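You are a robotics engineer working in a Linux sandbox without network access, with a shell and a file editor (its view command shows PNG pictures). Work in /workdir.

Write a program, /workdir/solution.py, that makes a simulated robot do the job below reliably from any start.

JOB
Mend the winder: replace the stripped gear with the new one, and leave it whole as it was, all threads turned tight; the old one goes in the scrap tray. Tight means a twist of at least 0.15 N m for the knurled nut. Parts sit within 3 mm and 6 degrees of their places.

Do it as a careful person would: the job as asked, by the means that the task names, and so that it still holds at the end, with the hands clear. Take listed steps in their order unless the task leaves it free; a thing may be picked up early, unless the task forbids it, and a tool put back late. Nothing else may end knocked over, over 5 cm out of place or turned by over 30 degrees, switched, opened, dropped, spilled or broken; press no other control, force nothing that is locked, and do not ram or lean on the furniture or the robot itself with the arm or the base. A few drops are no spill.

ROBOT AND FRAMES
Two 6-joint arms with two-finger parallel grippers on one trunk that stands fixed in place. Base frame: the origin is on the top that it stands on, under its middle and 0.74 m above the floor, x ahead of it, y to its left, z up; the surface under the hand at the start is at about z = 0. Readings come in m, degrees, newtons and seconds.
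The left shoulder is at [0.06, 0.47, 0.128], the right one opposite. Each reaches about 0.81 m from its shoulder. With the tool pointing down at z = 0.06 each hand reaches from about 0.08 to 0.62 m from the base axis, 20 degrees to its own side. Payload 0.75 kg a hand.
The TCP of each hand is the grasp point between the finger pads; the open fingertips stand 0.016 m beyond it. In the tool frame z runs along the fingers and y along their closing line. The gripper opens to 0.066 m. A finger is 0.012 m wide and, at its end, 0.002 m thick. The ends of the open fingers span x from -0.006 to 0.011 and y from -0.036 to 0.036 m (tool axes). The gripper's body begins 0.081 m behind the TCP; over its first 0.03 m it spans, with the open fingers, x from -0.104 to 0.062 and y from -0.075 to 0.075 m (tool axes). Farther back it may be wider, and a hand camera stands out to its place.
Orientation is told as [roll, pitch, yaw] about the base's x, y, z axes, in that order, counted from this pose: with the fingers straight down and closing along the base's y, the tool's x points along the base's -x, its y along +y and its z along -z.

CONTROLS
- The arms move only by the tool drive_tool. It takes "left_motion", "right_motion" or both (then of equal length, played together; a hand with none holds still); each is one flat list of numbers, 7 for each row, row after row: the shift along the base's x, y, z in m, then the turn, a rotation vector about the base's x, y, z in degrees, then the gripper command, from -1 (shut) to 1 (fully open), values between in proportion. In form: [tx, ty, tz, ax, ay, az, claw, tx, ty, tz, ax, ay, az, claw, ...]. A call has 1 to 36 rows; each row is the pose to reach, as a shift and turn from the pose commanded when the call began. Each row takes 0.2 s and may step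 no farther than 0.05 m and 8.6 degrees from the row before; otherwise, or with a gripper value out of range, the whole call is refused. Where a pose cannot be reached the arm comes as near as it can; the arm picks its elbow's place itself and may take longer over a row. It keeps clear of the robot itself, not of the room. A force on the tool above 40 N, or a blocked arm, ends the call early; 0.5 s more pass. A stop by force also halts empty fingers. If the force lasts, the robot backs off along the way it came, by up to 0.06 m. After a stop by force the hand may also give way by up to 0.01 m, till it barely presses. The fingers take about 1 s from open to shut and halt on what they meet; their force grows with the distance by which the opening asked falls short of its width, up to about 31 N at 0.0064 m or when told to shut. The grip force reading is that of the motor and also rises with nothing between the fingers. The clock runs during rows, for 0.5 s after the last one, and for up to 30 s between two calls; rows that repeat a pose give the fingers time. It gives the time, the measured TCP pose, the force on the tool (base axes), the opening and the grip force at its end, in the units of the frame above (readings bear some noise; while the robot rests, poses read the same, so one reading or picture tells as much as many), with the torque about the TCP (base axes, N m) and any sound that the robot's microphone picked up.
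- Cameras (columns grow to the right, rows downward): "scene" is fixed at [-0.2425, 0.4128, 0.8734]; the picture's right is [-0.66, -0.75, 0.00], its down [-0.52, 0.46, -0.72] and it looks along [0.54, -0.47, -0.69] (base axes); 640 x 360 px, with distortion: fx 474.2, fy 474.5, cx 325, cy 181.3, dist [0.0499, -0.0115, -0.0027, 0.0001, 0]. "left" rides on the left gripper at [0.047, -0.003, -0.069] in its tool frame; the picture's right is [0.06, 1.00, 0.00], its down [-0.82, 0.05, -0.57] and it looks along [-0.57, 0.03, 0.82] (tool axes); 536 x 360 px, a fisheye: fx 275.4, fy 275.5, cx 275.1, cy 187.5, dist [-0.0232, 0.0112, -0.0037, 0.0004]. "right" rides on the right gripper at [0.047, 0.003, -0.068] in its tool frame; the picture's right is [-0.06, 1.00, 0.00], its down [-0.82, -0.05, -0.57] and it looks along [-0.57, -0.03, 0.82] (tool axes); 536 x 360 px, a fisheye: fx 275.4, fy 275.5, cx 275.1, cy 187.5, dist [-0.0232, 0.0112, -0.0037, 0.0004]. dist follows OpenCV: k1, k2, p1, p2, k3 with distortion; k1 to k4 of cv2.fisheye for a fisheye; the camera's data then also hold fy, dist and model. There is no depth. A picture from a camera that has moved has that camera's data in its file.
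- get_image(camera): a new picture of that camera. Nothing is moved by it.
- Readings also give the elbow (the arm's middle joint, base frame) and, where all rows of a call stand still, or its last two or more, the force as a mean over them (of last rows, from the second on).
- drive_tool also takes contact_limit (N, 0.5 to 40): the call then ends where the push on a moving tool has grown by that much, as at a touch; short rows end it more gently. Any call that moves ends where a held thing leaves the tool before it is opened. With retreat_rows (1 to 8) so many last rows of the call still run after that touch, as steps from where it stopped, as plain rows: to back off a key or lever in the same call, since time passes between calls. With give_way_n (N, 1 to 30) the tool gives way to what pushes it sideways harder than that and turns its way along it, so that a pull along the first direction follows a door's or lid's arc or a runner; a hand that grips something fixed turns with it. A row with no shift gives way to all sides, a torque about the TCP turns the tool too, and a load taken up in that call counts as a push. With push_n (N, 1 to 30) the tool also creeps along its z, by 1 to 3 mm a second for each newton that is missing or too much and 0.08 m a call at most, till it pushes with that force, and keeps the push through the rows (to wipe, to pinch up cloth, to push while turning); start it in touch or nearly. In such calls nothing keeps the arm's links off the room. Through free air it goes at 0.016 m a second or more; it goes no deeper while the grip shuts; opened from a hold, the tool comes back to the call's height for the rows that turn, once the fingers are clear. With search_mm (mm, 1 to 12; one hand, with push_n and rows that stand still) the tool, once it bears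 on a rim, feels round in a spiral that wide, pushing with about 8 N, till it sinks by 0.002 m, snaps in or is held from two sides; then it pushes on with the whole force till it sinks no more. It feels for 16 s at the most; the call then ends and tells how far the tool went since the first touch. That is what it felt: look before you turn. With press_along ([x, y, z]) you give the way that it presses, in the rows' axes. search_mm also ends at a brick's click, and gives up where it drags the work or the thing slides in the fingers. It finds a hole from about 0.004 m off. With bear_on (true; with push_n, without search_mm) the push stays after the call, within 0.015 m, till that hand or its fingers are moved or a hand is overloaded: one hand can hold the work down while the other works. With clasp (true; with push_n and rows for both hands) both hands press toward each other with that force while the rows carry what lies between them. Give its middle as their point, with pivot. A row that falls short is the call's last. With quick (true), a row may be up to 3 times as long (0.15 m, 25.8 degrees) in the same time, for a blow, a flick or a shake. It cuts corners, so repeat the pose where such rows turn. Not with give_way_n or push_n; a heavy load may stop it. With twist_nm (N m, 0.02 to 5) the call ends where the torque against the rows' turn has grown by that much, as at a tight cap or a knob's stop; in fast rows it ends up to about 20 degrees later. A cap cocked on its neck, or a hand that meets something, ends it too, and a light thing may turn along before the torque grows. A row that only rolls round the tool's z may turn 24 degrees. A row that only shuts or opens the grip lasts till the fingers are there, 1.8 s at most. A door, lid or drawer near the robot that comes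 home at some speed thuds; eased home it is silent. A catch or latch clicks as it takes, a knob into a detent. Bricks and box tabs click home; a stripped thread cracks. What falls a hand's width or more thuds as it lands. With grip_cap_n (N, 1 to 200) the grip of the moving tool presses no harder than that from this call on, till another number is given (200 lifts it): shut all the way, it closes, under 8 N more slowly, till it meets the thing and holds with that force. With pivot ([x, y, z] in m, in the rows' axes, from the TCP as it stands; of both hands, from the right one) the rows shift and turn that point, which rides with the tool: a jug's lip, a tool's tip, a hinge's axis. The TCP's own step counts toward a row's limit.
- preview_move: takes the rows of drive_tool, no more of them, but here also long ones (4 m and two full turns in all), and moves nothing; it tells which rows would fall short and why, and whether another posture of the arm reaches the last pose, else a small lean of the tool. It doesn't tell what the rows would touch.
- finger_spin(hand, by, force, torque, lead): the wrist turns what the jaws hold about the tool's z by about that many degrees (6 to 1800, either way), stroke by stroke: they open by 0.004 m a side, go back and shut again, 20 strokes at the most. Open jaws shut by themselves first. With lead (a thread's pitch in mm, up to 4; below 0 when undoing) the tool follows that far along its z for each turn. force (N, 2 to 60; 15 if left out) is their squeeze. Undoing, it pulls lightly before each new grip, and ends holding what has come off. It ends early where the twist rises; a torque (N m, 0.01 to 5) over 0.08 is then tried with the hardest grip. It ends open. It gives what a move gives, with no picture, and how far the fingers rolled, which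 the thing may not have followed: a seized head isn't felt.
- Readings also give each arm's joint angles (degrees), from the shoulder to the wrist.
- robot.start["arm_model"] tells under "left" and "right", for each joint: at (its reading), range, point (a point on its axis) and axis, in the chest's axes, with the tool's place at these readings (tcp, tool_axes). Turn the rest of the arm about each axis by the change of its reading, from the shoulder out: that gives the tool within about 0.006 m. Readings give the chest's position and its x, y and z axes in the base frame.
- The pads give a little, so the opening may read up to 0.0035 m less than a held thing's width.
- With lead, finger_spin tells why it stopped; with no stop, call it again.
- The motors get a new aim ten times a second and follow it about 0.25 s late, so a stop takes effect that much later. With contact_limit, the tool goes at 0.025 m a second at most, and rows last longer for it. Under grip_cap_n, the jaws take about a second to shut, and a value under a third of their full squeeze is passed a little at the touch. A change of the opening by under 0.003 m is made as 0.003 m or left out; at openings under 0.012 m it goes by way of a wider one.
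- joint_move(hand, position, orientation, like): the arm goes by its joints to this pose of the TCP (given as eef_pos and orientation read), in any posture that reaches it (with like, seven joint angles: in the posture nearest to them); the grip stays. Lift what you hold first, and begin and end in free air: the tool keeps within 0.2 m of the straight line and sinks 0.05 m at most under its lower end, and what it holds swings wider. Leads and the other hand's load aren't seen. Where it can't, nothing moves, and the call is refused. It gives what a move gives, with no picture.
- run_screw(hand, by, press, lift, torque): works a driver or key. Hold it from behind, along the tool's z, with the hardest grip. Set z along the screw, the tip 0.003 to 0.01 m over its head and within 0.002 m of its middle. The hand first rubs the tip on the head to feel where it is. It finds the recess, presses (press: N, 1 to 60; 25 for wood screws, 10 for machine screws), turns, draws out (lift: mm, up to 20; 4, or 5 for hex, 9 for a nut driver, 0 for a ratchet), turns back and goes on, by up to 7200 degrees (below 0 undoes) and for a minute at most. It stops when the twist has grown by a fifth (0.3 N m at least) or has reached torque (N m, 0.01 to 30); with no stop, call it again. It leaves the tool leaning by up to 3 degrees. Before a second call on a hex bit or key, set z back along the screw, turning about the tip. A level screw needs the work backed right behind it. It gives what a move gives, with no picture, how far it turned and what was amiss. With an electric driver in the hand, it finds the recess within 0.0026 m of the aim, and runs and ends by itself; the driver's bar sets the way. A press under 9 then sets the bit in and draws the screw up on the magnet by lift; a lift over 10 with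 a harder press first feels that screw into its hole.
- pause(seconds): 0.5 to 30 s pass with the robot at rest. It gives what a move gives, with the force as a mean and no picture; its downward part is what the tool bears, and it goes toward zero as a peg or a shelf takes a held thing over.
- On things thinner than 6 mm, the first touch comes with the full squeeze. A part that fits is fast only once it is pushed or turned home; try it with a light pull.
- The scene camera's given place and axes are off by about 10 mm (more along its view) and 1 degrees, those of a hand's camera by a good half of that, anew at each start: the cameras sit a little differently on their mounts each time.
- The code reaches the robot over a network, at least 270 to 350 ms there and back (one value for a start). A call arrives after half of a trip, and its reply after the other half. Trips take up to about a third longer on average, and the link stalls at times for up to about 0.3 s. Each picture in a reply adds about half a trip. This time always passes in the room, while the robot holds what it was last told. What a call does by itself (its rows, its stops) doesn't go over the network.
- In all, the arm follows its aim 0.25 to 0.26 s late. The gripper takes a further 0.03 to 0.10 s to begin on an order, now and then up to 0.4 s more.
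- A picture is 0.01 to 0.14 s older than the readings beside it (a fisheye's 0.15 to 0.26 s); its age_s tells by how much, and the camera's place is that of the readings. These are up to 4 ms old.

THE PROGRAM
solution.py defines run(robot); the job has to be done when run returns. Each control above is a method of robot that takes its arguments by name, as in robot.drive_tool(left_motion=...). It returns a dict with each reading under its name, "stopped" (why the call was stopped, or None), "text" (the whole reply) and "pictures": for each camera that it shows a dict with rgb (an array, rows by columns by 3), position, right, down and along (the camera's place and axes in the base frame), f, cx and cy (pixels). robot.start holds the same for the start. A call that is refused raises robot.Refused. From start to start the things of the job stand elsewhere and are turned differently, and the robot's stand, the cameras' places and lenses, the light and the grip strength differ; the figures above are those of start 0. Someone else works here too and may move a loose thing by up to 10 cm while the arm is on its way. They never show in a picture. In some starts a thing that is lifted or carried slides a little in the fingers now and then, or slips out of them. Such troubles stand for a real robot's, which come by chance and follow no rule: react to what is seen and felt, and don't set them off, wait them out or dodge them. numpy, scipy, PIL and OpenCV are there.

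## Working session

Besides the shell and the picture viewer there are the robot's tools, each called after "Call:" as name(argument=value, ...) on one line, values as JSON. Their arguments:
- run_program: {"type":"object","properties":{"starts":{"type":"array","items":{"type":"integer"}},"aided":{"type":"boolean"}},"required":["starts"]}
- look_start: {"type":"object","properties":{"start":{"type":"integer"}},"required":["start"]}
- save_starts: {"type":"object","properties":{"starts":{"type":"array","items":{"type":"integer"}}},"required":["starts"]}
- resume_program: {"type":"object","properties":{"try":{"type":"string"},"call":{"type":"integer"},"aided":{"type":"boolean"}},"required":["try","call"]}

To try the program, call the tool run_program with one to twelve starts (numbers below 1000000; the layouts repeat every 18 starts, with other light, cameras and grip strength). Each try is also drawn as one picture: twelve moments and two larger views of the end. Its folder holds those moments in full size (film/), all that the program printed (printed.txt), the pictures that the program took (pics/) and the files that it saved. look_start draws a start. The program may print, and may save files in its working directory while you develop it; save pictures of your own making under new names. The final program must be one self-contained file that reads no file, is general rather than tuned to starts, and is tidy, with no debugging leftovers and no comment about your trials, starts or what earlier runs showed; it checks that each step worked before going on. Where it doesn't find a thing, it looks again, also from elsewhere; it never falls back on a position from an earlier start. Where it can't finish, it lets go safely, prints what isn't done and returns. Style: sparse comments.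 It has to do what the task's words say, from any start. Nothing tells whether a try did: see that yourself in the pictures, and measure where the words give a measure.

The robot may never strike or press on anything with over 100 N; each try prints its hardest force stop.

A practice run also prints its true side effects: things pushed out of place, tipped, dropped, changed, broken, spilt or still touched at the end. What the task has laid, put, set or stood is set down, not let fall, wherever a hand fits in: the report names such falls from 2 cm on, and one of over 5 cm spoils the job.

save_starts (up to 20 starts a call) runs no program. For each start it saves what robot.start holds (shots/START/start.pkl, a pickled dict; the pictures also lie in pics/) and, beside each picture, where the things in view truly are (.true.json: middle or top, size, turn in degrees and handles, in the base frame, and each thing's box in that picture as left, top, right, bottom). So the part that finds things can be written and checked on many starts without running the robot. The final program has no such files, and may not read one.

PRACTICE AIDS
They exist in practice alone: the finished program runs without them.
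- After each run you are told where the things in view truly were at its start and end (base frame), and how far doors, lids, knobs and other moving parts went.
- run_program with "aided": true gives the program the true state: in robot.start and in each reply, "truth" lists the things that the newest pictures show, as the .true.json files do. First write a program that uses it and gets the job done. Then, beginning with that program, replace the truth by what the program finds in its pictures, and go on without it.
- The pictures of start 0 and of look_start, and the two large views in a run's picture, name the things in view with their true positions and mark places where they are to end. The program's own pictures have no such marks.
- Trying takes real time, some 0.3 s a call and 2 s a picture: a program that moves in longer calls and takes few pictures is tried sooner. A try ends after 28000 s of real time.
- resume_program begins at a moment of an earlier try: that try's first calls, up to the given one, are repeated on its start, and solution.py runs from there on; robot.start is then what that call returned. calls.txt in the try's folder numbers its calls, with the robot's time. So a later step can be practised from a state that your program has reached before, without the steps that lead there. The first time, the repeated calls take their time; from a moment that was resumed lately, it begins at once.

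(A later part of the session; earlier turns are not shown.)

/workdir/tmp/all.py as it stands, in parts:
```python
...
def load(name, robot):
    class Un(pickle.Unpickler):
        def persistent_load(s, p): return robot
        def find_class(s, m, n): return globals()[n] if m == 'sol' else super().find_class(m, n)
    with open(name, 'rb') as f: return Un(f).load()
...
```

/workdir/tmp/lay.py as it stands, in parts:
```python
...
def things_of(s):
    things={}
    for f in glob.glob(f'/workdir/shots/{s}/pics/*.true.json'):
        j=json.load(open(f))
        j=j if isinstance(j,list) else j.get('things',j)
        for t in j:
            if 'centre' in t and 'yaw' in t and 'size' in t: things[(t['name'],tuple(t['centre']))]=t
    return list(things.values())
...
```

```bash
cd /workdir; cat src/e_world.py
```

```text
# ---------------------------------------------------------------- what is where

TIP = pose((0, 0, 0.014))
NEAR, WIDE = (8, 5, 3, 2.5), (14, 10, 7, 5, 3, 2.5)


class Table:
    """Which cells of the table top the cameras have seen bare."""

    cell = 5 * MM
    grid = lattice((-0.1, -0.7), (0.7, 0.7), cell)

    def __init__(self):
        self.bare, self.taken = np.zeros((2, *self.grid.shape[:2]), bool)

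    def note(self, view, cam, scene):
        light = view.raw[..., 2]
        plain = (view.misfit(TABLE, view.raw) < 12) & (np.abs(light - cv2.medianBlur(light, 5)) < 0.04)
        plain &= cv2.morphologyEx(light, cv2.MORPH_GRADIENT, np.ones((3, 3))) < 0.13
        plain, seen = view.tones_at(cam, self.grid, cv2.blur(plain.astype(np.float32), (3, 3)))
        ways = apply(inv(cam), self.grid)
        seen = ndimage.binary_erosion(seen, iterations=2) & (np.linalg.norm(ways, axis=2) < 1.6 * cam[2, 3])
        seen &= cast(cam, unit(ways.reshape(-1, 3)), scene)[1].reshape(seen.shape) == TABLE
        self.bare |= seen & (plain > 0.5)
        self.taken |= seen & (plain < 0.5)

    def cells(self, points):
        index = np.round((points[..., :2] - self.grid[0, 0, :2]) / self.cell).astype(int)
        return tuple(np.moveaxis(index.clip(0, np.array(self.bare.shape) - 1), -1, 0))

    def heights(self, clouds, margin):
        """The height of whatever stands within the margin of each cell; what was not seen bare counts as low clutter."""
        top = np.where(self.bare & ~self.taken, -1.0, 0.04)
        for cloud in clouds:
            np.maximum.at(top, self.cells(cloud), cloud[:, 2])
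        return ndimage.maximum_filter(top, 2 * round(margin / self.cell) + 1)


class World:
    """Keeps the arms' joint errors and the parts' poses in step with the hand cameras' pictures."""

    def __init__(self, robot):
        self.robot, self.table = robot, Table()
        self.arms = self.left, self.right = Arm(robot, "left"), Arm(robot, "right")
        self.parts = make_parts()
        (self.winder, self.cone, self.crank, self.cone_nut, self.crank_nut, self.cover,
         self.old, self.new, self.scrap, self.spares) = self.parts
        self.nuts = self.cone_nut, self.crank_nut
        for part in self.parts[1:7]:
            part.place(self.winder, part.home, slack(0, 0.5, 0, 2) if part is self.crank else FIXED)
        # Covariance of each arm's joint and camera errors, and of the winder's x, y and yaw.
        one = np.r_[np.array([1.5, 1.5, 1.5, 2.5, 3, 2.5]) * DEG, 0.7 * MM, 0.7 * MM, 0.5 * DEG, 0.5 * DEG]
        self.doubt = np.diag(np.r_[one, one, 0, 0, 0] ** 2)

    def where(self, thing):
        if thing is None:
            return np.eye(4)
        return thing.hand if isinstance(thing, Arm) else self.where(thing.parent) @ thing.T

    def hand_over(self, part, parent, loose):
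        part.place(parent, inv(self.where(parent)) @ self.where(part), loose * [1, 1, 1, 1, 1, bool(part.period)])

    def known(self, *without):
        return [part for part in self.parts if part.T is not None and part not in without and part.parent not in without
                and (part.parent is not self.winder or self.winder.T is not None)]

    def scene(self, *without):
        return [(self.where(part), part.solids) for part in self.known(*without)]

    def clouds(self, *without):
        return [apply(self.where(part), part.cloud) for part in self.known(*without)]

    def held(self, arm):
        return next((part for part in self.parts if part.parent is arm), None)

    def jolt(self, shift=2 * MM, twist=1 * DEG):
        """The winder stands loose and may have moved by about this much."""
        self.doubt[20:, 20:] += np.diag([shift, shift, twist]) ** 2

    def picture(self, arm):
        view = View(self.robot.get_image(camera=arm.side)["pictures"][arm.side], arm.white)
        if arm.white is None:
            mount = find_mount(view, arm.mount, arm.gap)
            if mount is None:
                raise Setback(f"the {arm.side} camera does not show its fingers clearly")
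            arm.mount = mount
        hide_fingers(view, arm.mount, arm.gap)
        if arm.white is None:
            view.white = arm.white = view.table_tone(arm.hand @ arm.mount)
        return view

    def fit(self, arm, view, wanted, reaches):
        """Fit arm, winder and loose parts to a picture. Gives each part's share of edges found, and a way to keep the fit."""
        known, own = self.known(), slice(0, 6) if arm is self.left else slice(10, 16)
        loose = [part for part in wanted if part.slack.any()]
        prior = np.diag(np.concatenate([np.zeros(23)] + [part.slack[part.slack > 0] for part in loose]) ** 2)
        prior[:23, :23] = self.doubt
        prior[own, own] += np.eye(6) * (0.08 * DEG + min(0.012 * np.abs(arm.q - arm.seen_at)[:3].sum(), 0.5 * DEG)) ** 2
        prior[20:23, 20:23] += np.diag([0.2 * MM, 0.2 * MM, 0.1 * DEG]) ** 2
        information = np.linalg.inv(prior)
        arms_before, before = [(a.bias, a.mount) for a in self.arms], {part: part.T for part in known}

        def put(x):
            for a, (bias, mount), y in zip(self.arms, arms_before, (x[:10], x[10:20])):
                a.bias = bias + y[:6]
                a.mount = nudged(TIP, np.r_[y[6:8], 0, y[8:10], 0]) @ inv(TIP) @ mount
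            self.winder.T, k = nudged(before[self.winder], np.r_[x[20:22], 0, 0, 0, x[22]]), 23
            for part in loose:
                d, free = np.zeros(6), part.slack > 0
                d[free], k = x[k:k + free.sum()], k + free.sum()
                part.T = nudged(before[part], d)
            return arm.hand @ arm.mount, [self.where(part) for part in known]

        def keep():
            put(x)
            if shares.get(self.winder, 0):
                self.doubt, arm.seen_at = np.linalg.inv(H)[:23, :23], arm.q

        x = np.zeros(len(prior))
        for reach in reaches:
            edges = Edges(view, put(x)[0], self.scene(), [known.index(part) for part in wanted], reach)
            x, H = robust_step(lambda y: edges.offsets(view, *put(y)), x, information, 0.25 * reach, edges.found)
        good = edges.found & (np.abs(edges.offsets(view, *put(x))) < 1.2)
        put(0 * x)
        shares = {}
        for part in wanted:
            mine = np.isin(edges.owner, [i for i, p in enumerate(known) if part in (p, p.parent)])
            if mine.sum() >= 10:
                shares[part] = good[mine].mean()
        self.sight = view, edges, shares
        return shares, keep

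    def look(self, arm, view, *parts, reaches=None):
        """Bring the scene in line with a picture; gives the parts that it shows where they were expected."""
        reaches = reaches or (WIDE if np.abs(arm.q - arm.seen_at).max() > 15 * DEG else NEAR)
        wanted = [part for part in self.known() if part in (self.winder, *parts) or part.parent in (self.winder, arm)]
        while wanted:
            shares, keep = self.fit(arm, view, wanted, reaches)
            astray = [part for part, share in shares.items() if share < 0.5]
            if not astray:
                keep()
                return {part for part in shares} | {gear for gear in {self.old, self.new} & set(parts)
                                                    if self.find_teeth(arm, view, gear)}
            wanted = [part for part in wanted if part not in astray and part.parent not in astray]
        return set()

    def find_teeth(self, arm, view, gear):
        face = pose(UP * GEAR_FACE)
        T, clear = tooth_phase(view, arm.hand @ arm.mount, self.where(gear) @ face, TEETH, self.scene(), 2 * MM)
        if clear > 0.025:
            gear.T = inv(self.where(gear.parent)) @ T @ inv(face)
        return clear > 0.025

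    def search(self, arm, view, part, span):
        """Seek a part anywhere within the span of its last place, or of the camera if it has none."""
        cam, before = arm.hand @ arm.mount, (part.parent, part.T, part.slack)
        centre = cam[:3, 3] if part.T is None else self.where(part)[:3, 3]
        thing = [(np.eye(4), part.solids)] + [(p.T, p.solids) for p in self.parts if p.parent is part]
        T, fit = Search(view, cam, self.scene(part), thing, centre, span).best([(part.rest, part.period)])
        if fit < 0.35:
            return False
        if part is self.winder:
            part.T = T
            self.jolt(0.05, 10 * DEG)
        else:
            part.place(None, T, slack(6, 6, 3, 6 * bool(part.period)))
        if part not in self.look(arm, view, part, reaches=WIDE) and (fit < 0.5 or part is self.winder):
            part.place(*before)
            return False
        return True
```

```bash
cd /workdir; cat src/f_job.py
```

```text
# ---------------------------------------------------------------- moving about

LOOKOUTS = [(0.20, 0.12, 0), (0.36, 0.28, 0), (0.20, 0.36, 0), (0.30, 0.12, -60), (0.26, 0.20, -130), (0.40, 0.42, 0)]
SWING = 160 * DEG
NUT_OPENING = 37 * MM
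TWIST = 0.24


class Job(World):
    def __init__(self, robot):
        super().__init__(robot)
        self.busy = set(self.arms)

    def use(self, arm):
        for other in self.busy - {arm}:
            self.withdraw(other)
        self.busy.add(arm)

    def withdraw(self, arm):
        self.travel(arm, arm.rest, OPEN)
        self.busy.discard(arm)

    def overlap(self, points, heights):
        """How far the deepest of the points lies under the top of things."""
        return (heights[self.table.cells(points)] - points[..., 2]).max(-1)

    def travel(self, arm, goal, opening=None):
        """Over to a pose, no higher than it takes to clear what lies on the way."""
        part = self.held(arm)
        points = arm.cloud(max(arm.gap, opening or 0))
        if part:
            points = np.vstack([points, apply(part.T, part.cloud)])
        heights = np.maximum(self.table.heights(self.clouds(arm), 25 * MM), 0)
        pace = 0.025 if part else 0.04
        way = arm.between(arm.hand, goal, pace)
        levels = np.array([T[2, 3] for T in way])
        needed = levels + [self.overlap(apply(T, points), heights) + 18 * MM for T in way]
        needed = np.maximum(ndimage.maximum_filter1d(needed, 3), levels)
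        needed = np.minimum(np.maximum.accumulate(needed), np.maximum.accumulate(needed[::-1])[::-1])
        way = [arm.within_reach(raised(T, z - T[2, 3]), 4 * MM) for T, z in zip(way, needed)]
        if opening is not None and needed[0] > levels[0] + 2 * MM and opening > arm.gap + 3 * MM:
            arm.move(way[0])
        arm.move(*way[needed[0] < levels[0] + 2 * MM:], *[goal] * int(needed[-1] > levels[-1]), pace=1.2 * pace, opening=opening)

    def lower(self, arm, goal, enough, push=8.0, steps=5):
        """Down to the goal and on, till the hand is at the height that is enough (True) or bears on something."""
        for k in range(steps):
            target = raised(goal, -3 * MM * k)
            arm.glide(target, pace=5 * MM, free=False)
            if arm.hand[2, 3] < enough:
                return True
            if arm.borne > push and arm.hand[2, 3] > target[2, 3] + 1.5 * MM:
                break
        return False

    # ------------------------------------------------------------ finding

    def lookout(self, arm, x, y, yaw):
        side = np.sign(arm.shoulder[1])
        return hand_pose((x, side * y, 0.3), side * yaw * DEG)

    def survey(self, arm, things, views):
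        """Look over one side of the table: the camera's place, the winder, that side's things and its bare room."""
        self.use(arm)
        things, steady = [self.winder, *things], False
        for n, spot in enumerate(LOOKOUTS):
            if n >= views and not things:
                return
            self.travel(arm, self.lookout(arm, *spot), OPEN)
            try:
                view = self.picture(arm)
            except Setback:
                continue
            if steady:
                self.look(arm, view)
            for part in list(things):
                if (steady or part is self.winder) and self.search(arm, view, part, 0.3):
                    things.remove(part)
                    steady = True
            if steady:
                self.table.note(view, arm.hand @ arm.mount, self.scene())
        if self.winder in things:
            raise Trouble(f"the {arm.side} hand's camera did not find the winder")

    def see(self, arm, part, mounted=False):
        """Look at a part, and at the winder if the part is on it or meant for it; if either has moved, seek it nearby."""
        view = self.picture(arm)
        seen = self.look(arm, view, part)
        if (mounted or part.parent is self.winder) and self.winder not in seen:
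            if not self.search(arm, view, self.winder, 0.12):
                return False
            seen = self.look(arm, view, part)
        if part in seen or part.parent is self.winder:
            return True
        if part.parent is not arm:
            return self.search(arm, view, part, 0.12)
        usual, part.slack = part.slack, 4 * part.slack
        seen, part.slack = self.look(arm, view, part, reaches=(20, 16) + WIDE), usual
        return part in seen

    def find(self, part):
        """Seek a part that is not where it was: from over its last place first, then from all the lookouts."""
        part = self.winder if part.parent is self.winder else part
        last = self.where(part)[:3, 3] if part.T is not None else None
        arms = sorted(self.arms, key=lambda a: a not in self.busy)
        spots = [(arm, self.lookout(arm, *spot), 0.45) for arm in arms for spot in LOOKOUTS]
        if last is not None:
            arm = arms[0]
            near = [hand_pose(last * LEVEL + UP * 0.22, arm.bearing(last) + yaw * DEG) for yaw in (0, 110, -110)]
            spots = [(arm, arm.within_reach(shifted(T, T[:3, 0] * 0.02), 0.03), 0.2) for T in near] + spots
        for arm, T, span in spots:
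            self.use(arm)
            self.travel(arm, T, OPEN)
            view = self.picture(arm)
            self.look(arm, view)
            if self.search(arm, view, part, span):
                return
        raise Trouble(f"the {part.name} is nowhere to be seen")

    # ------------------------------------------------------------ picking up

    def arm_for(self, part, goal):
        """The arm with the more reach to spare where the part is and where it goes; the right one if both have enough."""
        def spare(arm):
            ends = [arm.leaning(self.grasp(part, T), 30 * DEG if part is self.new else 4 * DEG, 0.03)
                    for T in (self.where(part), goal) if T is not None]
            return min(0.05, *map(arm.spare_reach, ends)) + 2 * MM * (arm is self.right)

        arm = max(self.arms, key=spare)
        if spare(arm) < 4 * MM:
            raise Trouble(f"the {part.name} is out of reach")
        return arm

    def grasp(self, part, T, yaw=0.0, lean=0.0):
        return T @ part.grip @ flat(yaw=yaw) @ pitched(-lean) @ pose(R=TOOL_DOWN) @ pose(-PAD)

    def choose_grip(self, arm, part, opening):
        """The hand's pose on the part: clear of other things, and with the wrist near the middle of its roll."""
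        T, lean = self.where(part), 0.0
        if part.period:
            return self.grasp(part, np.eye(4))
        outward = arm.bearing(T[:3, 3]) - yaw_of(T)
        if part is self.new:
            over_pin = self.grasp(part, self.winder.T @ raised(part.home, 0.04))
            lean = np.pi - tilt_of(arm.leaning(over_pin, 30 * DEG, 0.025))
        if part.parent is self.winder:
            yaw = outward - SWING if part in self.nuts else np.pi + yaw_of(self.winder.T) - yaw_of(T)
            return self.grasp(part, np.eye(4), yaw, lean)
        heights, points = self.table.heights(self.clouds(part), 10 * MM), arm.cloud(opening)[4:]

        def cost(turned):
            return 0.01 * abs(turned) + max(0, self.overlap(apply(self.grasp(part, T, outward + turned, lean), points), heights))

        return self.grasp(part, np.eye(4), outward + min(np.arange(-135, 136, 15) * DEG, key=cost), lean)

    def approach(self, part, goal):
        """Bring an open hand round a part, wherever it is now."""
        opening = min(OPEN, part.width + (18 * MM if part is not self.cone else 24 * MM))
        hover = part.cloud[:, 2].max() - part.grip[2, 3] + 26 * MM
        for _ in range(7):
            if part.T is None or part.slack is None:
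                self.find(part)
            arm = self.arm_for(part, goal)
            self.use(arm)
            grip = self.choose_grip(arm, part, opening)

            def target():
                return arm.leaning(self.where(part) @ grip, 4 * DEG)

            planned = target()
            self.travel(arm, arm.within_reach(raised(planned, hover), 4 * MM), opening)
            if not self.see(arm, part):
                self.find(part)
            elif is_near(target(), planned, 15 * MM, 15 * DEG):
                planned = target()
                arm.move(arm.within_reach(raised(planned, 0.75 * hover), 4 * MM), planned, pace=0.012)
                if self.see(arm, part) and is_near(target(), planned, 6 * MM, 10 * DEG):
                    arm.settle(target(), PAD)
                    return arm, target
                arm.move(raised(arm.hand, hover))
        raise Trouble(f"the hand did not get round the {part.name}")

    def take(self, part, goal):
        arm, target = self.approach(part, goal)
        mounted = part.parent is self.winder
        if mounted and part in self.nuts:
            self.undo(arm, part, target)
        arm.jaws(0)
        if abs(arm.gap - part.width) > 2.5 * MM:
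            arm.jaws(min(OPEN, arm.gap + 20 * MM))
            raise Setback(f"the fingers missed the {part.name}")
        self.jolt()
        self.hand_over(part, arm, slack(1.5, 1.5, 1 if part in self.nuts else 2, 2))
        self.see(arm, part)
        rise = max(part.mouths) + 8 * MM - self.where(part)[2, 3] if mounted else 20 * MM
        arm.glide(arm.leaning(raised(arm.hand, rise), 4 * DEG, 3 * MM), free=False)
        if not self.see(arm, part):
            raise Setback(f"the {part.name} did not come along")
        return arm

    # ------------------------------------------------------------ setting down

    def choose_spot(self, arm, part, also_taken=()):
        """A bare place near the winder to lay a part, in easy reach and with room for the hand."""
        clouds = self.clouds(part, arm, *[p for p in (self.cone, self.crank) if p.parent is self.winder]) + list(also_taken)
        room = ndimage.distance_transform_edt(self.table.heights(clouds, 10 * MM) < 0) * self.table.cell
        heights = self.table.heights(clouds, 15 * MM)
        home, spots = self.winder.T @ part.home, self.table.grid[::3, ::3].reshape(-1, 3)
        spots = spots[room[self.table.cells(spots)] > 0]
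        outline = np.vstack([part.cloud, apply(part.grip, Round(0, 0, 0, 0, 1, 30).cloud())])
        choices = []
        for yaw in np.arange(-180, 180, 30) * DEG if part.period else [0]:
            lying = flat(yaw=yaw_of(home) + yaw) @ part.rest
            clear = room[self.table.cells(spots[:, None] + apply(lying, outline))].min(1)
            out = np.linalg.norm((spots + self.grasp(part, lying)[:3, 3] - arm.shoulder)[:, :2], axis=1)
            cost = (np.linalg.norm(spots - home[:3, 3], axis=1) + 8 * np.maximum(35 * MM - clear, 0) + 0.04 * abs(yaw)
                    + 4 * np.maximum(np.abs(out - 0.36) - 0.1, 0))
            choices += [(c, shifted(lying, p)) for c, p in zip(cost[clear > 0], spots[clear > 0])]
        for _, T in sorted(choices, key=lambda choice: choice[0])[:400]:
            G = self.grasp(part, T, 0 if part.period else arm.bearing(T[:3, 3]) - yaw_of(T))
            grip = inv(T) @ G
            way = arm.between(home @ grip, G, 0.03)
            by_pole = min(np.linalg.norm(apply(H @ inv(grip), part.cloud)[:, :2], axis=1).min() for H in way)
            if (arm.spare_reach(G) > 0.03 and abs(arm.roll_at(G)) < 140 * DEG and by_pole > 0.06
                    and self.overlap(apply(G, arm.cloud(0.045)[4:]), heights) < -5 * MM):
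                return T
        raise Trouble(f"there is no room to lay the {part.name}")

    def turned_for(self, arm, part, T, period):
        """The pose, turned by whole periods (any angle for 0) so that the wrist rolls least."""
        yaw = arm.roll_at(T @ inv(part.T))
        return T @ flat(yaw=yaw - wrap(yaw, period) if period else yaw)

    def set_down(self, arm, part, spot):
        """spot gives the part's resting pose; it is asked again after each look."""
        def goal():
            T = spot() if part.period else self.turned_for(arm, part, spot(), 0)
            return T @ inv(part.T)

        self.travel(arm, raised(goal(), 15 * MM))
        self.see(arm, part)
        G = goal()
        self.lower(arm, raised(G, -1 * MM), G[2, 3] - 15 * MM, 7, 7)
        self.let_go(arm, part, None)

    def let_go(self, arm, part, parent):
        arm.relax()
        self.hand_over(part, parent, slack(2, 2, 1.5, 3))
        arm.jaws(min(OPEN, arm.gap + 18 * MM))
        arm.move(arm.within_reach(raised(arm.hand, part.cloud[:, 2].max() - part.grip[2, 3] + 26 * MM), 4 * MM), pace=0.02)
        return self.see(arm, part)

    def park(self, arm, part):
        kept = []
        if self.cover.parent is self.winder:
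            kept = [apply(self.choose_spot(self.right, self.cover), self.cover.cloud)]
        spot = self.choose_spot(arm, part, kept)
        self.set_down(arm, part, lambda: spot)

    def discard(self, arm, part):
        self.travel(arm, self.turned_for(arm, part, raised(self.scrap.T, 0.07), 0) @ inv(part.T))
        if not self.see(arm, self.scrap):
            raise Setback("the scrap tray is not where it was")
        self.set_down(arm, part, lambda: flat(*apply(self.scrap.T, UP * 4 * MM)))

    # ------------------------------------------------------------ fitting

    def meshing_yaw(self, arm):
        """The turn of the middle gear that suits its neighbours' teeth as they stand."""
        view = self.picture(arm)
        self.look(arm, view)
        waves = []
        for x, teeth in NEIGHBOURS:
            face = self.winder.T @ flat(x, 0, 26 * MM)
            T, clear = tooth_phase(view, arm.hand @ arm.mount, face, teeth, self.scene(), 1 * MM)
            waves.append(-clear * np.exp(-1j * teeth * (yaw_of(T) - yaw_of(face))))
        self.waves = waves
        return np.angle(sum(waves)) / TEETH

    def thread_on(self, arm, part):
        """Thread a held part onto its shafts and lower it as far as it goes by itself."""
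        seat = part.home
        if not part.period:
            T = self.turned_for(arm, part, self.winder.T @ seat @ flat(yaw=self.mesh * (part is self.new)),
                                2 * np.pi / TEETH if part is self.new else 0)
            seat = inv(self.winder.T) @ T

        def goal(height):
            return arm.leaning(self.winder.T @ raised(seat, height - seat[2, 3]) @ inv(part.T), 4 * DEG, 4 * MM)

        def check():
            if not self.see(arm, part, mounted=True):
                raise Setback(f"the {part.name} or the winder is out of sight")

        self.travel(arm, goal(max(part.mouths) + 14 * MM))
        check()
        for mouth in part.mouths[part is self.new:]:
            for _ in range(5):
                arm.glide(goal(mouth + 3.5 * MM), part.T[:3, 3], free=mouth == part.mouths[0])
                for _ in range(3):
                    check()
                    if arm.settle(goal(mouth + 3.5 * MM), part.T[:3, 3], tries=0):
                        break
                    arm.settle(goal(mouth + 3.5 * MM), part.T[:3, 3])
                if self.lower(arm, goal(mouth - 5 * MM), goal(mouth - 3 * MM)[2, 3]):
                    break
                self.jolt()
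            else:
                arm.glide(goal(max(part.mouths) + 10 * MM), free=False)
                raise Setback(f"the {part.name} does not go on")
        return goal

    def put_on(self, arm, part):
        goal, home = self.thread_on(arm, part), part.home[2, 3]
        if part in self.nuts:
            self.lower(arm, goal(home + 5 * MM), goal(home - 2 * MM)[2, 3], 5, 3)
            arm.relax()
            self.see(arm, part, mounted=True)
            part.place(self.winder, raised(part.home, self.where(part)[2, 3] - home), slack(0.3, 1.5, 0, 0))
            arm.jaws(NUT_OPENING)
            self.tighten(arm, part)
            arm.move(arm.within_reach(raised(arm.hand, 0.03), 4 * MM), pace=0.02)
            return
        push = 30 if part in (self.cone, self.crank) else 7
        self.lower(arm, goal(home - 1 * MM), goal(home - 12 * MM)[2, 3], push, 12)
        self.jolt()
        self.let_go(arm, part, self.winder)

    # ------------------------------------------------------------ nuts

    def risen(self, arm, nut):
        """How high a nut stands over the cover; the open hand is set round it anew."""
        nut.slack = slack(0.3, 1.5, 0, 0)
        self.jolt(1 * MM, 0.5 * DEG)
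        self.see(arm, nut)
        height = nut.T[2, 3] - nut.home[2, 3]
        round_it = self.winder.T @ raised(nut.home, min(0.6 * height, 2 * MM))
        G = self.grasp(nut, round_it, hand_yaw(arm.hand) - yaw_of(round_it))
        arm.settle(arm.leaning(G, 4 * DEG), PAD, close=1.3 * MM, level=2 * MM, tries=2)
        return height

    def undo(self, arm, nut, target):
        for stroke in range(14):
            start = arm.aim[5]
            arm.roll((start, 0, 0), (-SWING, 0, 0), (-SWING, 0, 0), (-SWING, NUT_OPENING, 0), *[(SWING, NUT_OPENING, 0)] * 2)
            if self.risen(arm, nut) > 5.5 * MM and stroke >= 7:
                return
        raise Trouble(f"the {nut.name} does not come off")

    def tighten(self, arm, nut):
        for stroke in range(12):
            arm.roll(*[(-SWING, NUT_OPENING, 0)] * 2)
            if self.risen(arm, nut) < 1.5 * MM:
                break
            start, dip = arm.aim[5], 2 * MM
            turning = arm.roll((start, 0, 0), (start, 0, dip), (SWING, 0, dip), (SWING, 0, 0), twist_nm=0.15)
            arm.jaws(NUT_OPENING)
            if not turning:
                break
        for _ in range(3):
            said = arm.spin(by=720, force=20, torque=TWIST, lead=1)
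            self.risen(arm, nut)
            if "twist" in said or "tight" in said:
                break

    # ------------------------------------------------------------ the whole job

    def recover(self, part):
        """After a setback: lay the part aside if it is still held, else note that it has to be sought."""
        arm = part.parent
        if arm in self.arms:
            if arm.gap > 3 * MM:
                self.park(arm, part)
            else:
                part.place(None, flat(*self.where(part)[:2, 3]) @ part.rest, None)

    def handle(self, part, put, goal=None):
        for _ in range(4):
            try:
                return put(self.take(part, goal and goal()), part)
            except Setback as setback:
                print(f"{part.name}: {setback}")
                self.recover(part)
        raise Trouble(f"the {part.name} could not be moved")

    def step_survey(self):
        self.withdraw(self.left)
        self.survey(self.right, [self.scrap], 3)
        self.survey(self.left, [self.spares, self.new], 2)

    def step_scrap(self):
        self.handle(self.old, self.discard, lambda: self.scrap.T)
        self.travel(self.right, hand_pose(apply(self.winder.T, (0, 0, 0.13)), yaw_of(self.winder.T) + np.pi / 2), OPEN)
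        self.mesh = self.meshing_yaw(self.right)

    def steps(self):
        off = [self.cone, self.crank, self.cone_nut, self.crank_nut, self.cover]
        steps = [("look over the table", self.step_survey)]
        steps += [(f"take off the {p.name}", lambda p=p: self.handle(p, self.park)) for p in off]
        steps += [("lay the old gear in the scrap tray", self.step_scrap)]
        steps += [(f"fit the {p.name}", lambda p=p: self.handle(p, self.put_on, lambda: self.winder.T @ p.home))
                  for p in [self.new, *off[::-1]]]
        return steps + [("clear the hands", lambda: [self.withdraw(arm) for arm in list(self.busy)])]
```

```bash
cd /workdir; cat src/dev.py src/exp1.py src/run1.py; echo ------; cat tmp/lib.py tmp/mock.py tmp/views.py tmp/mont.py tmp/crop.py tmp/lay.py; ls runs/012_start10 | head -30; ls runs/012_start10/pics | head -10
```

```text
# ---------------------------------------------------------------- DEV ONLY
import pickle, os, time
np.set_printoptions(linewidth=200, suppress=True, precision=2)
U = np.array([MM] * 3 + [DEG] * 3)
class Spy:
    def __init__(s, robot):
        s.r = robot; s.start = robot.start; s.Refused = robot.Refused; s.n = 0; s.log = []; s.truth = robot.start.get('truth'); s.clock = 0
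    def __getattr__(s, name):
        f = getattr(s.r, name)
        def call(**k):
            s.n += 1
            r = f(**k)
            s.truth = r.get('truth', s.truth); s.clock = r.get('clock', s.clock)
            s.log.append((s.n, name, k, r))
            if r.get('stopped'): print('   [%d] STOPPED' % s.n, r['stopped'])
            if name in ('finger_spin',) or 'search_mm' in k or 'push_n' in k or 'sound' in r or 'heard' in r['text']:
                print('   [%d]' % s.n, name, {a: b for a, b in k.items() if 'motion' not in a}, [l for l in r['text'].split('\n') if not l.startswith(('left', 'right', 'chest'))])
            return r
        return call
def draw_sight(w, name):
    view, e, x = w.sight; sc = 2
    im = cv2.resize(view.rgb.astype(np.uint8)[..., ::-1], None, fx=sc, fy=sc, interpolation=cv2.INTER_CUBIC).copy()
    cs, _ = cv2.findContours(cv2.resize(view.free, None, fx=sc, fy=sc), cv2.RETR_LIST, cv2.CHAIN_APPROX_SIMPLE); cv2.drawContours(im, cs, -1, (160, 80, 0))
    for p, a, o in zip(e.uv, e.aim, e.found):
        cv2.circle(im, tuple(np.round((p + .5) * sc - .5).astype(int)), 1, (255, 0, 255) if not o else (0, 255, 0) if norm(a - p) < 1 else (0, 0, 255), -1)
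    cv2.imwrite(name, im, [cv2.IMWRITE_JPEG_QUALITY, 90])
class Keep(pickle.Pickler):
    def reducer_override(s, o):
        if isinstance(o, View): return (int, ())
        return NotImplemented
    def persistent_id(s, o): return 'robot' if isinstance(o, Spy) else None
def register():
    import sys, types
    m = sys.modules.setdefault('sol', types.ModuleType('sol'))
    for n, c in list(globals().items()):
        if isinstance(c, type) and c.__module__ in ('<run_path>', '__main__', 'sol'):
            c.__module__ = 'sol'; setattr(m, n, c)
def save(obj, name):
    register()
    with open(name, 'wb') as f: Keep(f).dump(obj)
def load(name, robot):
    class Un(pickle.Unpickler):
        def persistent_load(s, p): return robot
        def find_class(s, m, n): return globals()[n] if m == 'sol' else super().find_class(m, n)
    with open(name, 'rb') as f: return Un(f).load()
def true(robot, name):
    return [t for t in robot.truth or [] if t['name'] == name]
def show(a, tag=''):
    print('  %s t=%.0f n=%d hand %s yaw %.1f tilt %.1f F %s gap %.1f sq %.0f lead %s' % (tag, a.robot.clock, a.robot.n, a.hand[:3, 3] / MM, hand_yaw(a.hand) / DEG, tilt_of(a.hand) / DEG, a.force, a.gap / MM, a.squeeze, a.lead / DEG))
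def look(w, a, **k):
    T = a.hand
    r = w.look(a, **k)
    print('look n=%d' % a.robot.n, gap_between(a.hand, T) / U, 'W', w.winder.T[:2, 3] / MM, '%.1f' % (yaw_of(w.winder.T) / DEG), r)
    draw_sight(w, 's%03d.jpg' % a.robot.n); w.sight = None; save(w, 'c%03d.pkl' % a.robot.n)
def tr(robot, *names):
    for n in names:
        for t in true(robot, n): print('    true', n, t['centre'], t['yaw'], t['tilt'], t['foot_top_z'])
def at(w, x, y, z, yaw): return hand_pose(apply(w.winder.T, np.array([x, y, z]) * MM), yaw_of(w.winder.T) + yaw * DEG)
def settle(a, T, point=ORIGIN, **k):
    for _ in range(5):
        e = gap_between(T, a.hand) / U; e[:3] = (apply(T, point) - apply(a.hand, point)) / MM; print('    miss', e, 'lead', a.lead / DEG)
        if a.settle(T, point, tries=0): break
        a.settle(T, point, tries=1)
def resume(robot, path):
    w = load(path, robot); return w
def lower(a, T, steps=4, d=4):
    """down to T, and on in steps until it bears"""
    for k in range(steps):
        G = shifted(T, -UP * k * d * MM)
        a.glide(G, free=False); show(a, 'down miss %.1f' % ((a.hand[2, 3] - G[2, 3]) / MM))
        if a.hand[2, 3] - G[2, 3] > 2.5 * MM: break
    a.relax(); show(a, 'relaxed')
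def revive(robot, path):
    return load(path, robot)
S = 160 * DEG
def unscrew(w, a, nut, x, y, spot):
    robot = a.robot
    yaw = (a.bearing(apply(w.winder.T, [x * MM, y * MM, 0])) - S - yaw_of(w.winder.T)) / DEG
    a.travel(at(w, x, y, 92, yaw), 0.14, opening=0.04); look(w, a)
    G = at(w, x, y, 68, yaw)
    a.move(G, pace=0.01); look(w, a); settle(a, G); a.relax(); show(a, 'at nut')
    nut.slack = slack(0, 2, 0, 0); up = 0
    for k in range(10):
        z = a.hand[2, 3] if k == 0 else z + 0.9 * MM
        d = 0 if k == 0 else -5 * MM + 0.9 * MM
        first = [(-S, 0, d), (-S, 0.034, d), (S, 0.034, d), (S, 0.034, d)] if k else []
        a.roll(*first, (a.aim[5] if k == 0 else S, 0, d), (-S, 0, d), (-S, 0, d + 5 * MM), (-S, 0, d + 5 * MM))
        show(a, 'stroke rise %.1f' % ((a.hand[2, 3] - z) / MM))
        if k >= 4: look(w, a); tr(robot, 'knurled nut')
        if k >= 5 and a.hand[2, 3] - z > 3.2 * MM: break
    w.hand_over(nut, a, slack(1.5, 2, 4, 0))
    a.glide(shifted(a.hand, UP * 20 * MM), free=False); show(a); look(w, a); tr(robot, 'knurled nut'); print(gap_between(nut.T, pose(R=TOOL_DOWN)) / U)
    park(w, a, nut, flat(*spot, 0, 0), 0.04); tr(robot, 'knurled nut')

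def park(w, a, part, T, opening, keep_yaw=False, height=0.15):
    G = T @ inv(part.T)
    if not keep_yaw: G = hand_pose(G[:3, 3], a.bearing(T[:3, 3]) + np.clip(a.q[5], -1, 1) * -1)
    a.travel(shifted(G, UP * 0.012), height); look(w, a, parts=[part]); lower(a, shifted(G, -UP * 0.002))
    a.jaws(opening); w.hand_over(part, None, slack(2, 1, 2, 3)); show(a)
    a.move(shifted(G, UP * 0.045)); look(w, a, parts=[part])

def run(robot):
    robot = Spy(robot); w = World(robot); a = w.right; P = w.parts
    t = true(robot, 'yarn winder')[0]; w.winder.T = flat(*t['centre'][:2], 0, t['yaw'] * DEG)
    w.doubt[20:, 20:] = np.diag([1 * MM, 1 * MM, 1 * DEG]) ** 2
    try:
        a.travel(at(w, 10, 0, 210, 180), 0.24); show(a)
        a.mount = find_mount(View(robot.get_image(camera='right')['pictures']['right']), a.mount, a.gap)
        look(w, a, wide=True)
        a.move(at(w, 41, 0, 170, 180), opening=0.05); show(a); look(w, a)
        a.move(at(w, 41, 0, 125, 180), pace=0.015); look(w, a); settle(a, at(w, 41, 0, 125, 180))
        a.jaws(0); show(a, 'shut'); look(w, a)
        w.hand_over(P['cone'], a, slack(1, 1, 1.5, 0))
        a.glide(at(w, 41, 0, 155, 180), free=False); show(a, 'pulled')
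        park(w, a, P['cone'], flat(0.43, -0.46, 0, 0), 0.06, height=0.18); tr(robot, 'winding cone')
        a.travel(at(w, -55, 0, 125, 180), 0.15, opening=0.04); look(w, a)
        a.move(at(w, -55, 0, 83, 180), pace=0.015); look(w, a); settle(a, at(w, -55, 0, 83, 180))
        a.jaws(0); show(a, 'shut'); look(w, a)
        w.hand_over(P['crank'], a, slack(1, 1, 1.5, 2))
        a.glide(at(w, -55, 0, 110, 180), free=False); show(a, 'pulled')
        rest = flat(0.43, -0.35, 0, 270 * DEG) @ pose((-0.012, 0, 0), turn([0, -19 * DEG, 0])) @ pose((0.012, 0, 0))
        park(w, a, P['crank'], rest, 0.04, True); tr(robot, 'winder crank')
        unscrew(w, a, P['cone nut'], 77, -33, (0.40, -0.20))
        unscrew(w, a, P['crank nut'], -105.1, 33, (0.40, -0.12))
        a.travel(at(w, -5, 0, 110, 90), 0.14, opening=0.03); look(w, a)
        a.move(at(w, -5, 0, 68, 90), pace=0.015); look(w, a); settle(a, at(w, -5, 0, 68, 90))
        a.jaws(0); show(a, 'shut'); look(w, a)
        w.hand_over(P['cover'], a, slack(1, 1, 1, 1))
        for z in (78, 92, 112):
            a.glide(at(w, -5, 0, z, 90), free=False); show(a, 'pulled'); look(w, a); tr(robot, 'gear cover', 'crank gear', 'spindle gear')
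        park(w, a, P['cover'], flat(0.12, -0.28, 0, 0), 0.03, True, 0.16); tr(robot, 'gear cover')
        for T in (at(w, 0, 0, 140, 90), at(w, 0, 0, 100, 90), at(w, 60, 0, 100, 135), at(w, 0, 0, 100, 180), at(w, -60, 0, 100, 180), at(w, -60, 0, 100, 270), at(w, 0, 0, 90, 270), at(w, 60, 0, 100, 270)):
            a.travel(T, 0.14, opening=0.066); look(w, a, parts=[w.winder])
        for t in robot.truth: print(t)
        save(w, 'end.pkl')
    finally:
        save(robot.log, 'log.pkl')
------
import glob,pickle,sys,types,numpy as np
src=''.join(open(f).read() for f in sorted(glob.glob('/workdir/src/[a-z]_*.py')))+open('/workdir/src/dev.py').read()
m=types.ModuleType('sol');sys.modules['sol']=m
exec(compile(src,'/workdir/tmp/all.py','exec'),m.__dict__)
open('/workdir/tmp/all.py','w').write(src)
globals().update({k:v for k,v in m.__dict__.items() if not k.startswith('__')})
class Fake:
    def __init__(s,n): s.start=pickle.load(open(f'/workdir/shots/{n}/start.pkl','rb')); s.Refused=RuntimeError
"""Dry run of solution.py against a kinematic stand-in with a simple renderer: catches slips of the pen."""
import runpy,pickle,sys,numpy as np,cv2,os,json
from scipy.spatial.transform import Rotation
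sys.path.insert(0,'/workdir/tmp')
from lay import things_of
n=int(sys.argv[1]);os.makedirs('/workdir/tmp/mock',exist_ok=True);os.chdir('/workdir/tmp/mock')
G=runpy.run_path('/workdir/solution.py');G=G['run'].__globals__
class Refused(Exception):pass
class Robot:
    Refused=Refused
    def __init__(s):
        s.start=pickle.load(open(f'/workdir/shots/{n}/start.pkl','rb'));s.start['truth']=things_of(n)
        s.arms={k:G['Arm'](s,k) for k in('left','right')};s.t=0;s.r=dict(s.start);s.r.pop('pictures')
        s.C={k:a.command.copy() for k,a in s.arms.items()}
    def reply(s):
        s.r.update(stopped=None,text='',clock=s.t);return dict(s.r)
    def drive_tool(s,left_motion=None,right_motion=None,**k):
        for side,m in(('left',left_motion),('right',right_motion)):
            if m is None:continue
            m=np.array(m).reshape(-1,7);assert 1<=len(m)<=36,len(m);assert abs(m[:,6]).max()<=1
            a=s.arms[side];C0=last=s.C[side]
            for row in m:
                T=G['nudged'](C0,np.r_[row[:3],np.radians(row[3:6])]);d=G['gap_between'](T,last);last=T
                roll=np.linalg.norm(d[:3])<1e-4 and np.linalg.norm(np.cross(d[3:],T[:3,2]))<1e-3
                assert np.linalg.norm(d[:3])<=.05 and np.degrees(np.linalg.norm(d[3:]))<=(24 if roll else 8.6),d
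                a.aim=a.solve(T,a.aim);s.t+=.2
                assert abs(a.aim[5])<np.radians(175),a.aim
            s.C[side]=T;s.t+=.85
            e=a.aim-a.sag-a.q;b=a.friction(a.q);a.q=a.q+e-e.clip(-b,b);T=a.forward(a.q)
            q=np.zeros(7);q[[0,1,3,4,5,6]]=np.degrees(a.q)
            s.r.update({side+'_eef_pos':T[:3,3],side+'_orientation':Rotation.from_matrix(T[:3,:3]@G['TOOL_DOWN']).as_euler('xyz',degrees=True),side+'_joint angles':q,side+'_finger_gap':max(.02,(row[6]+1)*.033)})
        return s.reply()
    def pause(s,seconds): s.t+=seconds;return s.reply()
    def finger_spin(s,**k): return s.reply()
    def get_image(s,camera): return {'pictures':{camera:s.start['pictures'][camera]},'text':'','stopped':None}
def look(self,arm,*a,**k): return {}
G['World'].look=look;G['draw_sight']=lambda *a:0;G['save']=lambda *a:0
r=Robot();G['run'](r);print('sim time',r.t)
from lib import *
import os
def views(run):
    log={n:(name,k,r) for n,name,k,r in load(f'/workdir/runs/{run}/log.pkl',None)}
    out={}
    for n in sorted(log):
        f=f'/workdir/runs/{run}/c{n:03d}.pkl'
        if log[n][0]=='get_image' and os.path.exists(f):
            w=load(f,None); side=log[n][1]['camera']; a=getattr(w,side)
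            v=View(log[n][2]['pictures'][side],a.white); hide_fingers(v,a.mount,a.gap)
            out[n]=(w,a,v,log[n][2].get('truth'))
    return out
def topview(v,cam,T,z,x0,x1,y0,y1,s=6):
    X,Y=np.meshgrid(np.arange(x0,x1,1/s),np.arange(y1,y0,-1/s))
    P=np.c_[X.ravel(),Y.ravel(),np.full(X.size,z)]*MM
    uv=v.project(apply(inv(cam)@T,P)).reshape(*X.shape,2)
    im=sample(v.rgb,uv).clip(0,255).astype(np.uint8)[...,::-1].copy()
    for x in range(int(np.ceil(x0/10))*10,int(x1),10): cv2.putText(im,str(x),(int((x-x0)*s)-8,16),0,.35,(255,255,0));cv2.line(im,(int((x-x0)*s),0),(int((x-x0)*s),6),(255,255,0))
    for y in range(int(np.ceil(y0/10))*10,int(y1),10): cv2.putText(im,str(y),(8,int((y1-y)*s)+4),0,.35,(255,255,0));cv2.line(im,(0,int((y1-y)*s)),(6,int((y1-y)*s)),(255,255,0))
    return im
import sys,cv2,numpy as np
# usage: mont.py out cols scale [rot] files...
out=sys.argv[1];cols=int(sys.argv[2]);sc=float(sys.argv[3]);fs=sys.argv[4:]
rot=False
if fs[0]=='rot': rot=True;fs=fs[1:]
ims=[]
for f in fs:
    im=cv2.imread(f)
    if rot: im=im[::-1,::-1]
    im=cv2.resize(im,None,fx=sc,fy=sc,interpolation=cv2.INTER_CUBIC if sc>1 else cv2.INTER_AREA)
    cv2.putText(im,f.split('/')[-1][:-4],(3,14),0,0.5,(0,255,255),1)
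    ims.append(im)
h=max(i.shape[0] for i in ims);w=max(i.shape[1] for i in ims)
ims=[cv2.copyMakeBorder(i,0,h-i.shape[0],0,w-i.shape[1],0) for i in ims]
while len(ims)%cols: ims.append(np.zeros_like(ims[0]))
cv2.imwrite(out,np.vstack([np.hstack(ims[i:i+cols]) for i in range(0,len(ims),cols)]))
import sys,cv2,numpy as np
# crop.py out cols scale file x0 y0 x1 y1 ...
out=sys.argv[1];cols=int(sys.argv[2]);sc=float(sys.argv[3]);a=sys.argv[4:]
ims=[]
for i in range(0,len(a),5):
    im=cv2.imread(a[i]);x0,y0,x1,y1=map(int,a[i+1:i+5])
    im=cv2.resize(im[y0:y1,x0:x1],None,fx=sc,fy=sc,interpolation=cv2.INTER_CUBIC)
    for x in range((x0+19)//20*20,x1,20): cv2.putText(im,str(x),(int((x-x0+.5)*sc)-8,18),0,0.35,(0,255,255),1);cv2.line(im,(int((x-x0+.5)*sc),0),(int((x-x0+.5)*sc),6),(0,255,255))
    for y in range((y0+19)//20*20,y1,20): cv2.putText(im,str(y),(8,int((y-y0+.5)*sc)+4),0,0.35,(0,255,255),1);cv2.line(im,(0,int((y-y0+.5)*sc)),(6,int((y-y0+.5)*sc)),(0,255,255))
    ims.append(im)
h=max(i.shape[0] for i in ims);w=max(i.shape[1] for i in ims)
ims=[cv2.copyMakeBorder(i,0,h-i.shape[0],0,w-i.shape[1],0) for i in ims]
while len(ims)%cols: ims.append(np.zeros_like(ims[0]))
cv2.imwrite(out,np.vstack([np.hstack(ims[i:i+cols]) for i in range(0,len(ims),cols)]))
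import json,glob,cv2,numpy as np
def things_of(s):
    things={}
    for f in glob.glob(f'/workdir/shots/{s}/pics/*.true.json'):
        j=json.load(open(f))
        j=j if isinstance(j,list) else j.get('things',j)
        for t in j:
            if 'centre' in t and 'yaw' in t and 'size' in t: things[(t['name'],tuple(t['centre']))]=t
    return list(things.values())
if __name__=='__main__':
  ims=[]
  for s in range(18):
    im=np.full((400,260,3),255,np.uint8)
    def px(p): return (int(20+p[0]*330),int(150-p[1]*330))
    for c in ((0.06,-0.47),(0.06,0.47)):
        cv2.circle(im,px(c),int(0.585*330),(200,200,200)); cv2.circle(im,px(c),int(0.2*330),(200,200,200))
    cv2.circle(im,px((0,0)),17,(0,0,0))
    for t in things_of(s)+things_of(s+18):
        a=np.radians(t['yaw']);R=np.array([[np.cos(a),-np.sin(a)],[np.sin(a),np.cos(a)]])
        P=np.array([[1,1],[1,-1],[-1,-1],[-1,1]])*np.array(t['size'][:2])/2@R.T+t['centre'][:2]
        col={'yarn winder':(0,0,0),'scrap tray':(0,0,255),'blue spares tray':(255,0,0),'winding cone':(0,150,0),'knurled nut':(0,160,200)}.get(t['name'],(150,150,150))
        cv2.polylines(im,[np.array([px(p) for p in P])],True,col)
    cv2.putText(im,str(s),(5,15),0,0.5,(0,0,0))
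    ims.append(im)
    if s==10:
        for t in things_of(s): print(t['name'],t['centre'],t['size'],t['yaw'])
  cv2.imwrite('tmp/a.png',np.vstack([np.hstack(ims[i:i+6]) for i in (0,6,12)]))
c003.pkl
c005.pkl
c007.pkl
c014.pkl
c017.pkl
c022.pkl
c024.pkl
c026.pkl
c028.pkl
c031.pkl
c036.pkl
c039.pkl
c041.pkl
c053.pkl
c055.pkl
c057.pkl
c059.pkl
c061.pkl
c063.pkl
c069.pkl
c072.pkl
c074.pkl
c086.pkl
c088.pkl
c090.pkl
c092.pkl
c094.pkl
c099.pkl
c101.pkl
c103.pkl
000_left.json
000_left.png
000_right.json
000_right.png
000_scene.json
000_scene.png
002_right.json
002_right.png
003_right.json
003_right.png
```

View /workdir/start0/pics/000_scene.png

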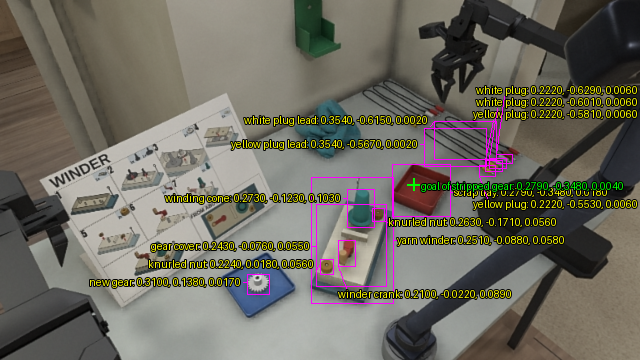

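```bash
cd /workdir; PYTHONPATH=$PYTHONPATH:tmp python -c "
from lib import *
from lay import things_of
for t in things_of(10): print(t)
log=load('runs/012_start10/log.pkl',None)
for n,name,k,r in log[:4]: print(n,name,{a:b for a,b in k.items() if 'motion' not in a}); print(r['text'][:1500]); print([k for k in r])
"; head -12 runs/012_start10/calls.txt | cut -c1-200; ls runs/012_start10 | grep -v '^[cs][0-9]'
```

```text
{'name': 'yarn winder', 'centre': [0.223, -0.065, 0.058], 'size': [0.27, 0.12, 0.117], 'yaw': -100.0, 'tilt': 0, 'foot_top_z': [0.0, 0.117], 'box': [-9, -57, 61, 46]}
{'name': 'crank gear', 'centre': [0.232, -0.01, 0.048], 'size': [0.075, 0.075, 0.06], 'yaw': -100.0, 'tilt': 0, 'foot_top_z': [0.018, 0.078]}
{'name': 'new gear', 'centre': [0.284, 0.201, 0.017], 'size': [0.047, 0.047, 0.025], 'yaw': -78.0, 'tilt': 0, 'foot_top_z': [0.004, 0.029], 'box': [55, -33, 105, 20]}
{'name': 'gear cover', 'centre': [0.225, -0.05, 0.055], 'size': [0.21, 0.103, 0.022], 'yaw': -100.0, 'tilt': 0, 'foot_top_z': [0.044, 0.066]}
{'name': 'knurled nut', 'centre': [0.273, 0.033, 0.056], 'size': [0.026, 0.026, 0.014], 'yaw': -100.0, 'tilt': 0, 'foot_top_z': [0.049, 0.063]}
{'name': 'knurled nut', 'centre': [0.177, -0.135, 0.056], 'size': [0.026, 0.026, 0.014], 'yaw': -100.0, 'tilt': 0, 'foot_top_z': [0.049, 0.063]}
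{'name': 'winder crank', 'centre': [0.236, 0.012, 0.089], 'size': [0.069, 0.024, 0.051], 'yaw': -100.0, 'tilt': 0, 'foot_top_z': [0.064, 0.115]}
{'name': 'winding cone', 'centre': [0.216, -0.105, 0.103], 'size': [0.06, 0.06, 0.094], 'yaw': -100.0, 'tilt': 0, 'foot_top_z': [0.056, 0.15]}
{'name': 'scrap tray', 'centre': [0.288, -0.386, 0.018], 'size': [0.13, 0.11, 0.035], 'yaw': -117.0, 'tilt': 0, 'foot_top_z': [0.0, 0.035]}
{'name': 'yellow plug', 'centre': [0.222, -0.553, 0.006], 'size': [0.012, 0.012, 0.052], 'yaw': -130.0, 'tilt': 90, 'foot_top_z': [0.0, 0.012]}
{'name': 'yellow plug', 'centre': [0.222, -0.581, 0.006], 'size': [0.012, 0.012, 0.052], 'yaw': 109.0, 'tilt': 90, 'foot_top_z': [0.0, 0.012]}
{'name': 'white plug', 'centre': [0.222, -0.601, 0.006], 'size': [0.012, 0.012, 0.052], 'yaw': 129.0, 'tilt': 90, 'foot_top_z': [0.0, 0.012]}
{'name': 'white plug', 'centre': [0.222, -0.629, 0.006], 'size': [0.012, 0.012, 0.052], 'yaw': 104.0, 'tilt': 90, 'foot_top_z': [0.0, 0.012]}
1 drive_tool {}
clock: 3.6
left_eef_pos: [0.3959, 0.4705, 0.2615]
left_orientation: [0.1, 1.1, -0.2]
left_wrist_force: [0.0, 0.1, -0.9]
left_mean force: [0.5, 0.04, 0.51]
left_ft_torque: [0.0, 0.03, 0.01]
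left_finger_gap: 0.0661
left_grasp_force: 0.2
left_joint angles: [-0.1, -3.5, 0.0, 87.7, -0.1, 96.9, -0.3]
left_elbow: [0.1013, 0.4701, 0.4309]
right_eef_pos: [0.2205, -0.0756, 0.2123]
right_orientation: [-0.3, -0.3, 80.0]
right_wrist_force: [1.1, 2.4, 1.4]
right_mean force: [0.35, 0.9, 0.8]
right_ft_torque: [-0.03, 0.04, -0.03]
right_finger_gap: 0.0661
right_grasp_force: 0.2
right_joint angles: [68.0, 12.9, 0.0, 76.2, -0.2, 90.7, -12.1]
right_elbow: [0.1073, -0.354, 0.407]
right joints allow a turn about the tool's z of: [180.0, -160.0]
chest position: [-0.0002, -0.0, 0.1279]
chest axes: [[1.0, 0.0, 0.0], [0.0, 1.0, 0.0], [0.0, 0.0, 1.0]]
['stopped', 'text', 'clock', 'left_eef_pos', 'left_orientation', 'left_wrist_force', 'left_mean force', 'left_ft_torque', 'left_finger_gap', 'left_grasp_force', 'left_joint angles', 'left_elbow', 'right_eef_pos', 'right_orientation', 'right_wrist_force', 'right_mean force', 'right_ft_torque', 'right_finger_gap', 'right_grasp_force', 'right_joint angles', 'right_elbow', "right joints allow a turn about the tool's z of", 'chest position', 'chest axes', 'truth', 'pictures']
2 get_image {'camera': 'right'}
taken
['stopped', 'text', 'taken', 'truth', 'pictures']
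3 get_image {'camera': 'right'}
taken
['stopped', 'text', 'taken', 'truth', 'pictures']
4 drive_tool {}
clock: 6.8
left_eef_pos: [0.3959, 0.4705, 0.2614]
left_orientation: [0.1, 1.1, -0.2]
left_wrist_force: [0.2, 0.1, 0.2]
left_mean force: [-0.15, -0.08, -0.19]
left_ft_torque: [0.0, 0.02, -0.01]
left_finger_gap: 0.0661
left_grasp_force: 0.1
left_joint angles: [-0.1, -3.5, 0.0, 87.7, -0.1, 96.9, -0.3]
left_elbow: [0.1013, 0.4701, 0.4309]
right_eef_pos: [0.2142, -0.0918, 0.1605]
right_orientation: [-2.4, -1.9, 83.6]
right_wrist_force: [1.3, 2.9, 0.4]
right_mean force: [0.9, 2.65, 0.03]
right_ft_torque: [0.0, 0.03, -0.05]
right_finger_gap: 0.05
right_grasp_force: 0.1
right_joint angles: [68.7, 8.9, 0.0, 91.7, -1.8, 77.0, -14.5]
right_elbow: [0.098, -0.372, 0.4149]
right joints allow a turn about the tool's z of: [190.0, -160.0]
chest position: [-0.0002, -0.0, 0.1279]
chest axes: [[1.0, 0.0, 0.0], [0.0, 1.0, 0.0], [0.0, 0.0, 1.0]]
['stopped', 'text', 'clock', 'left_eef_pos', 'left_orientation', 'left_wrist_force', 'left_mean force', 'left_ft_torque', 'left_finger_gap', 'left_grasp_force', 'left_joint angles', 'left_elbow', 'right_eef_pos', 'right_orientation', 'right_wrist_force', 'right_mean force', 'right_ft_torque', 'right_finger_gap', 'right_grasp_force', 'right_joint angles', 'right_elbow', "right joints allow a turn about the tool's z of", 'chest position', 'chest axes', 'truth', 'pictures']
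1 3.6 s drive_tool
2 3.9 s get_image
3 4.7 s get_image
4 6.8 s drive_tool
5 7.1 s get_image
6 9.3 s drive_tool
7 9.6 s get_image
8 11.7 s drive_tool
9 13.6 s drive_tool
10 15.4 s drive_tool
11 17.3 s drive_tool
12 18.8 s drive_tool
calls.txt
end.pkl
film
film.png
log.pkl
pics
printed.txt
solution.py
```

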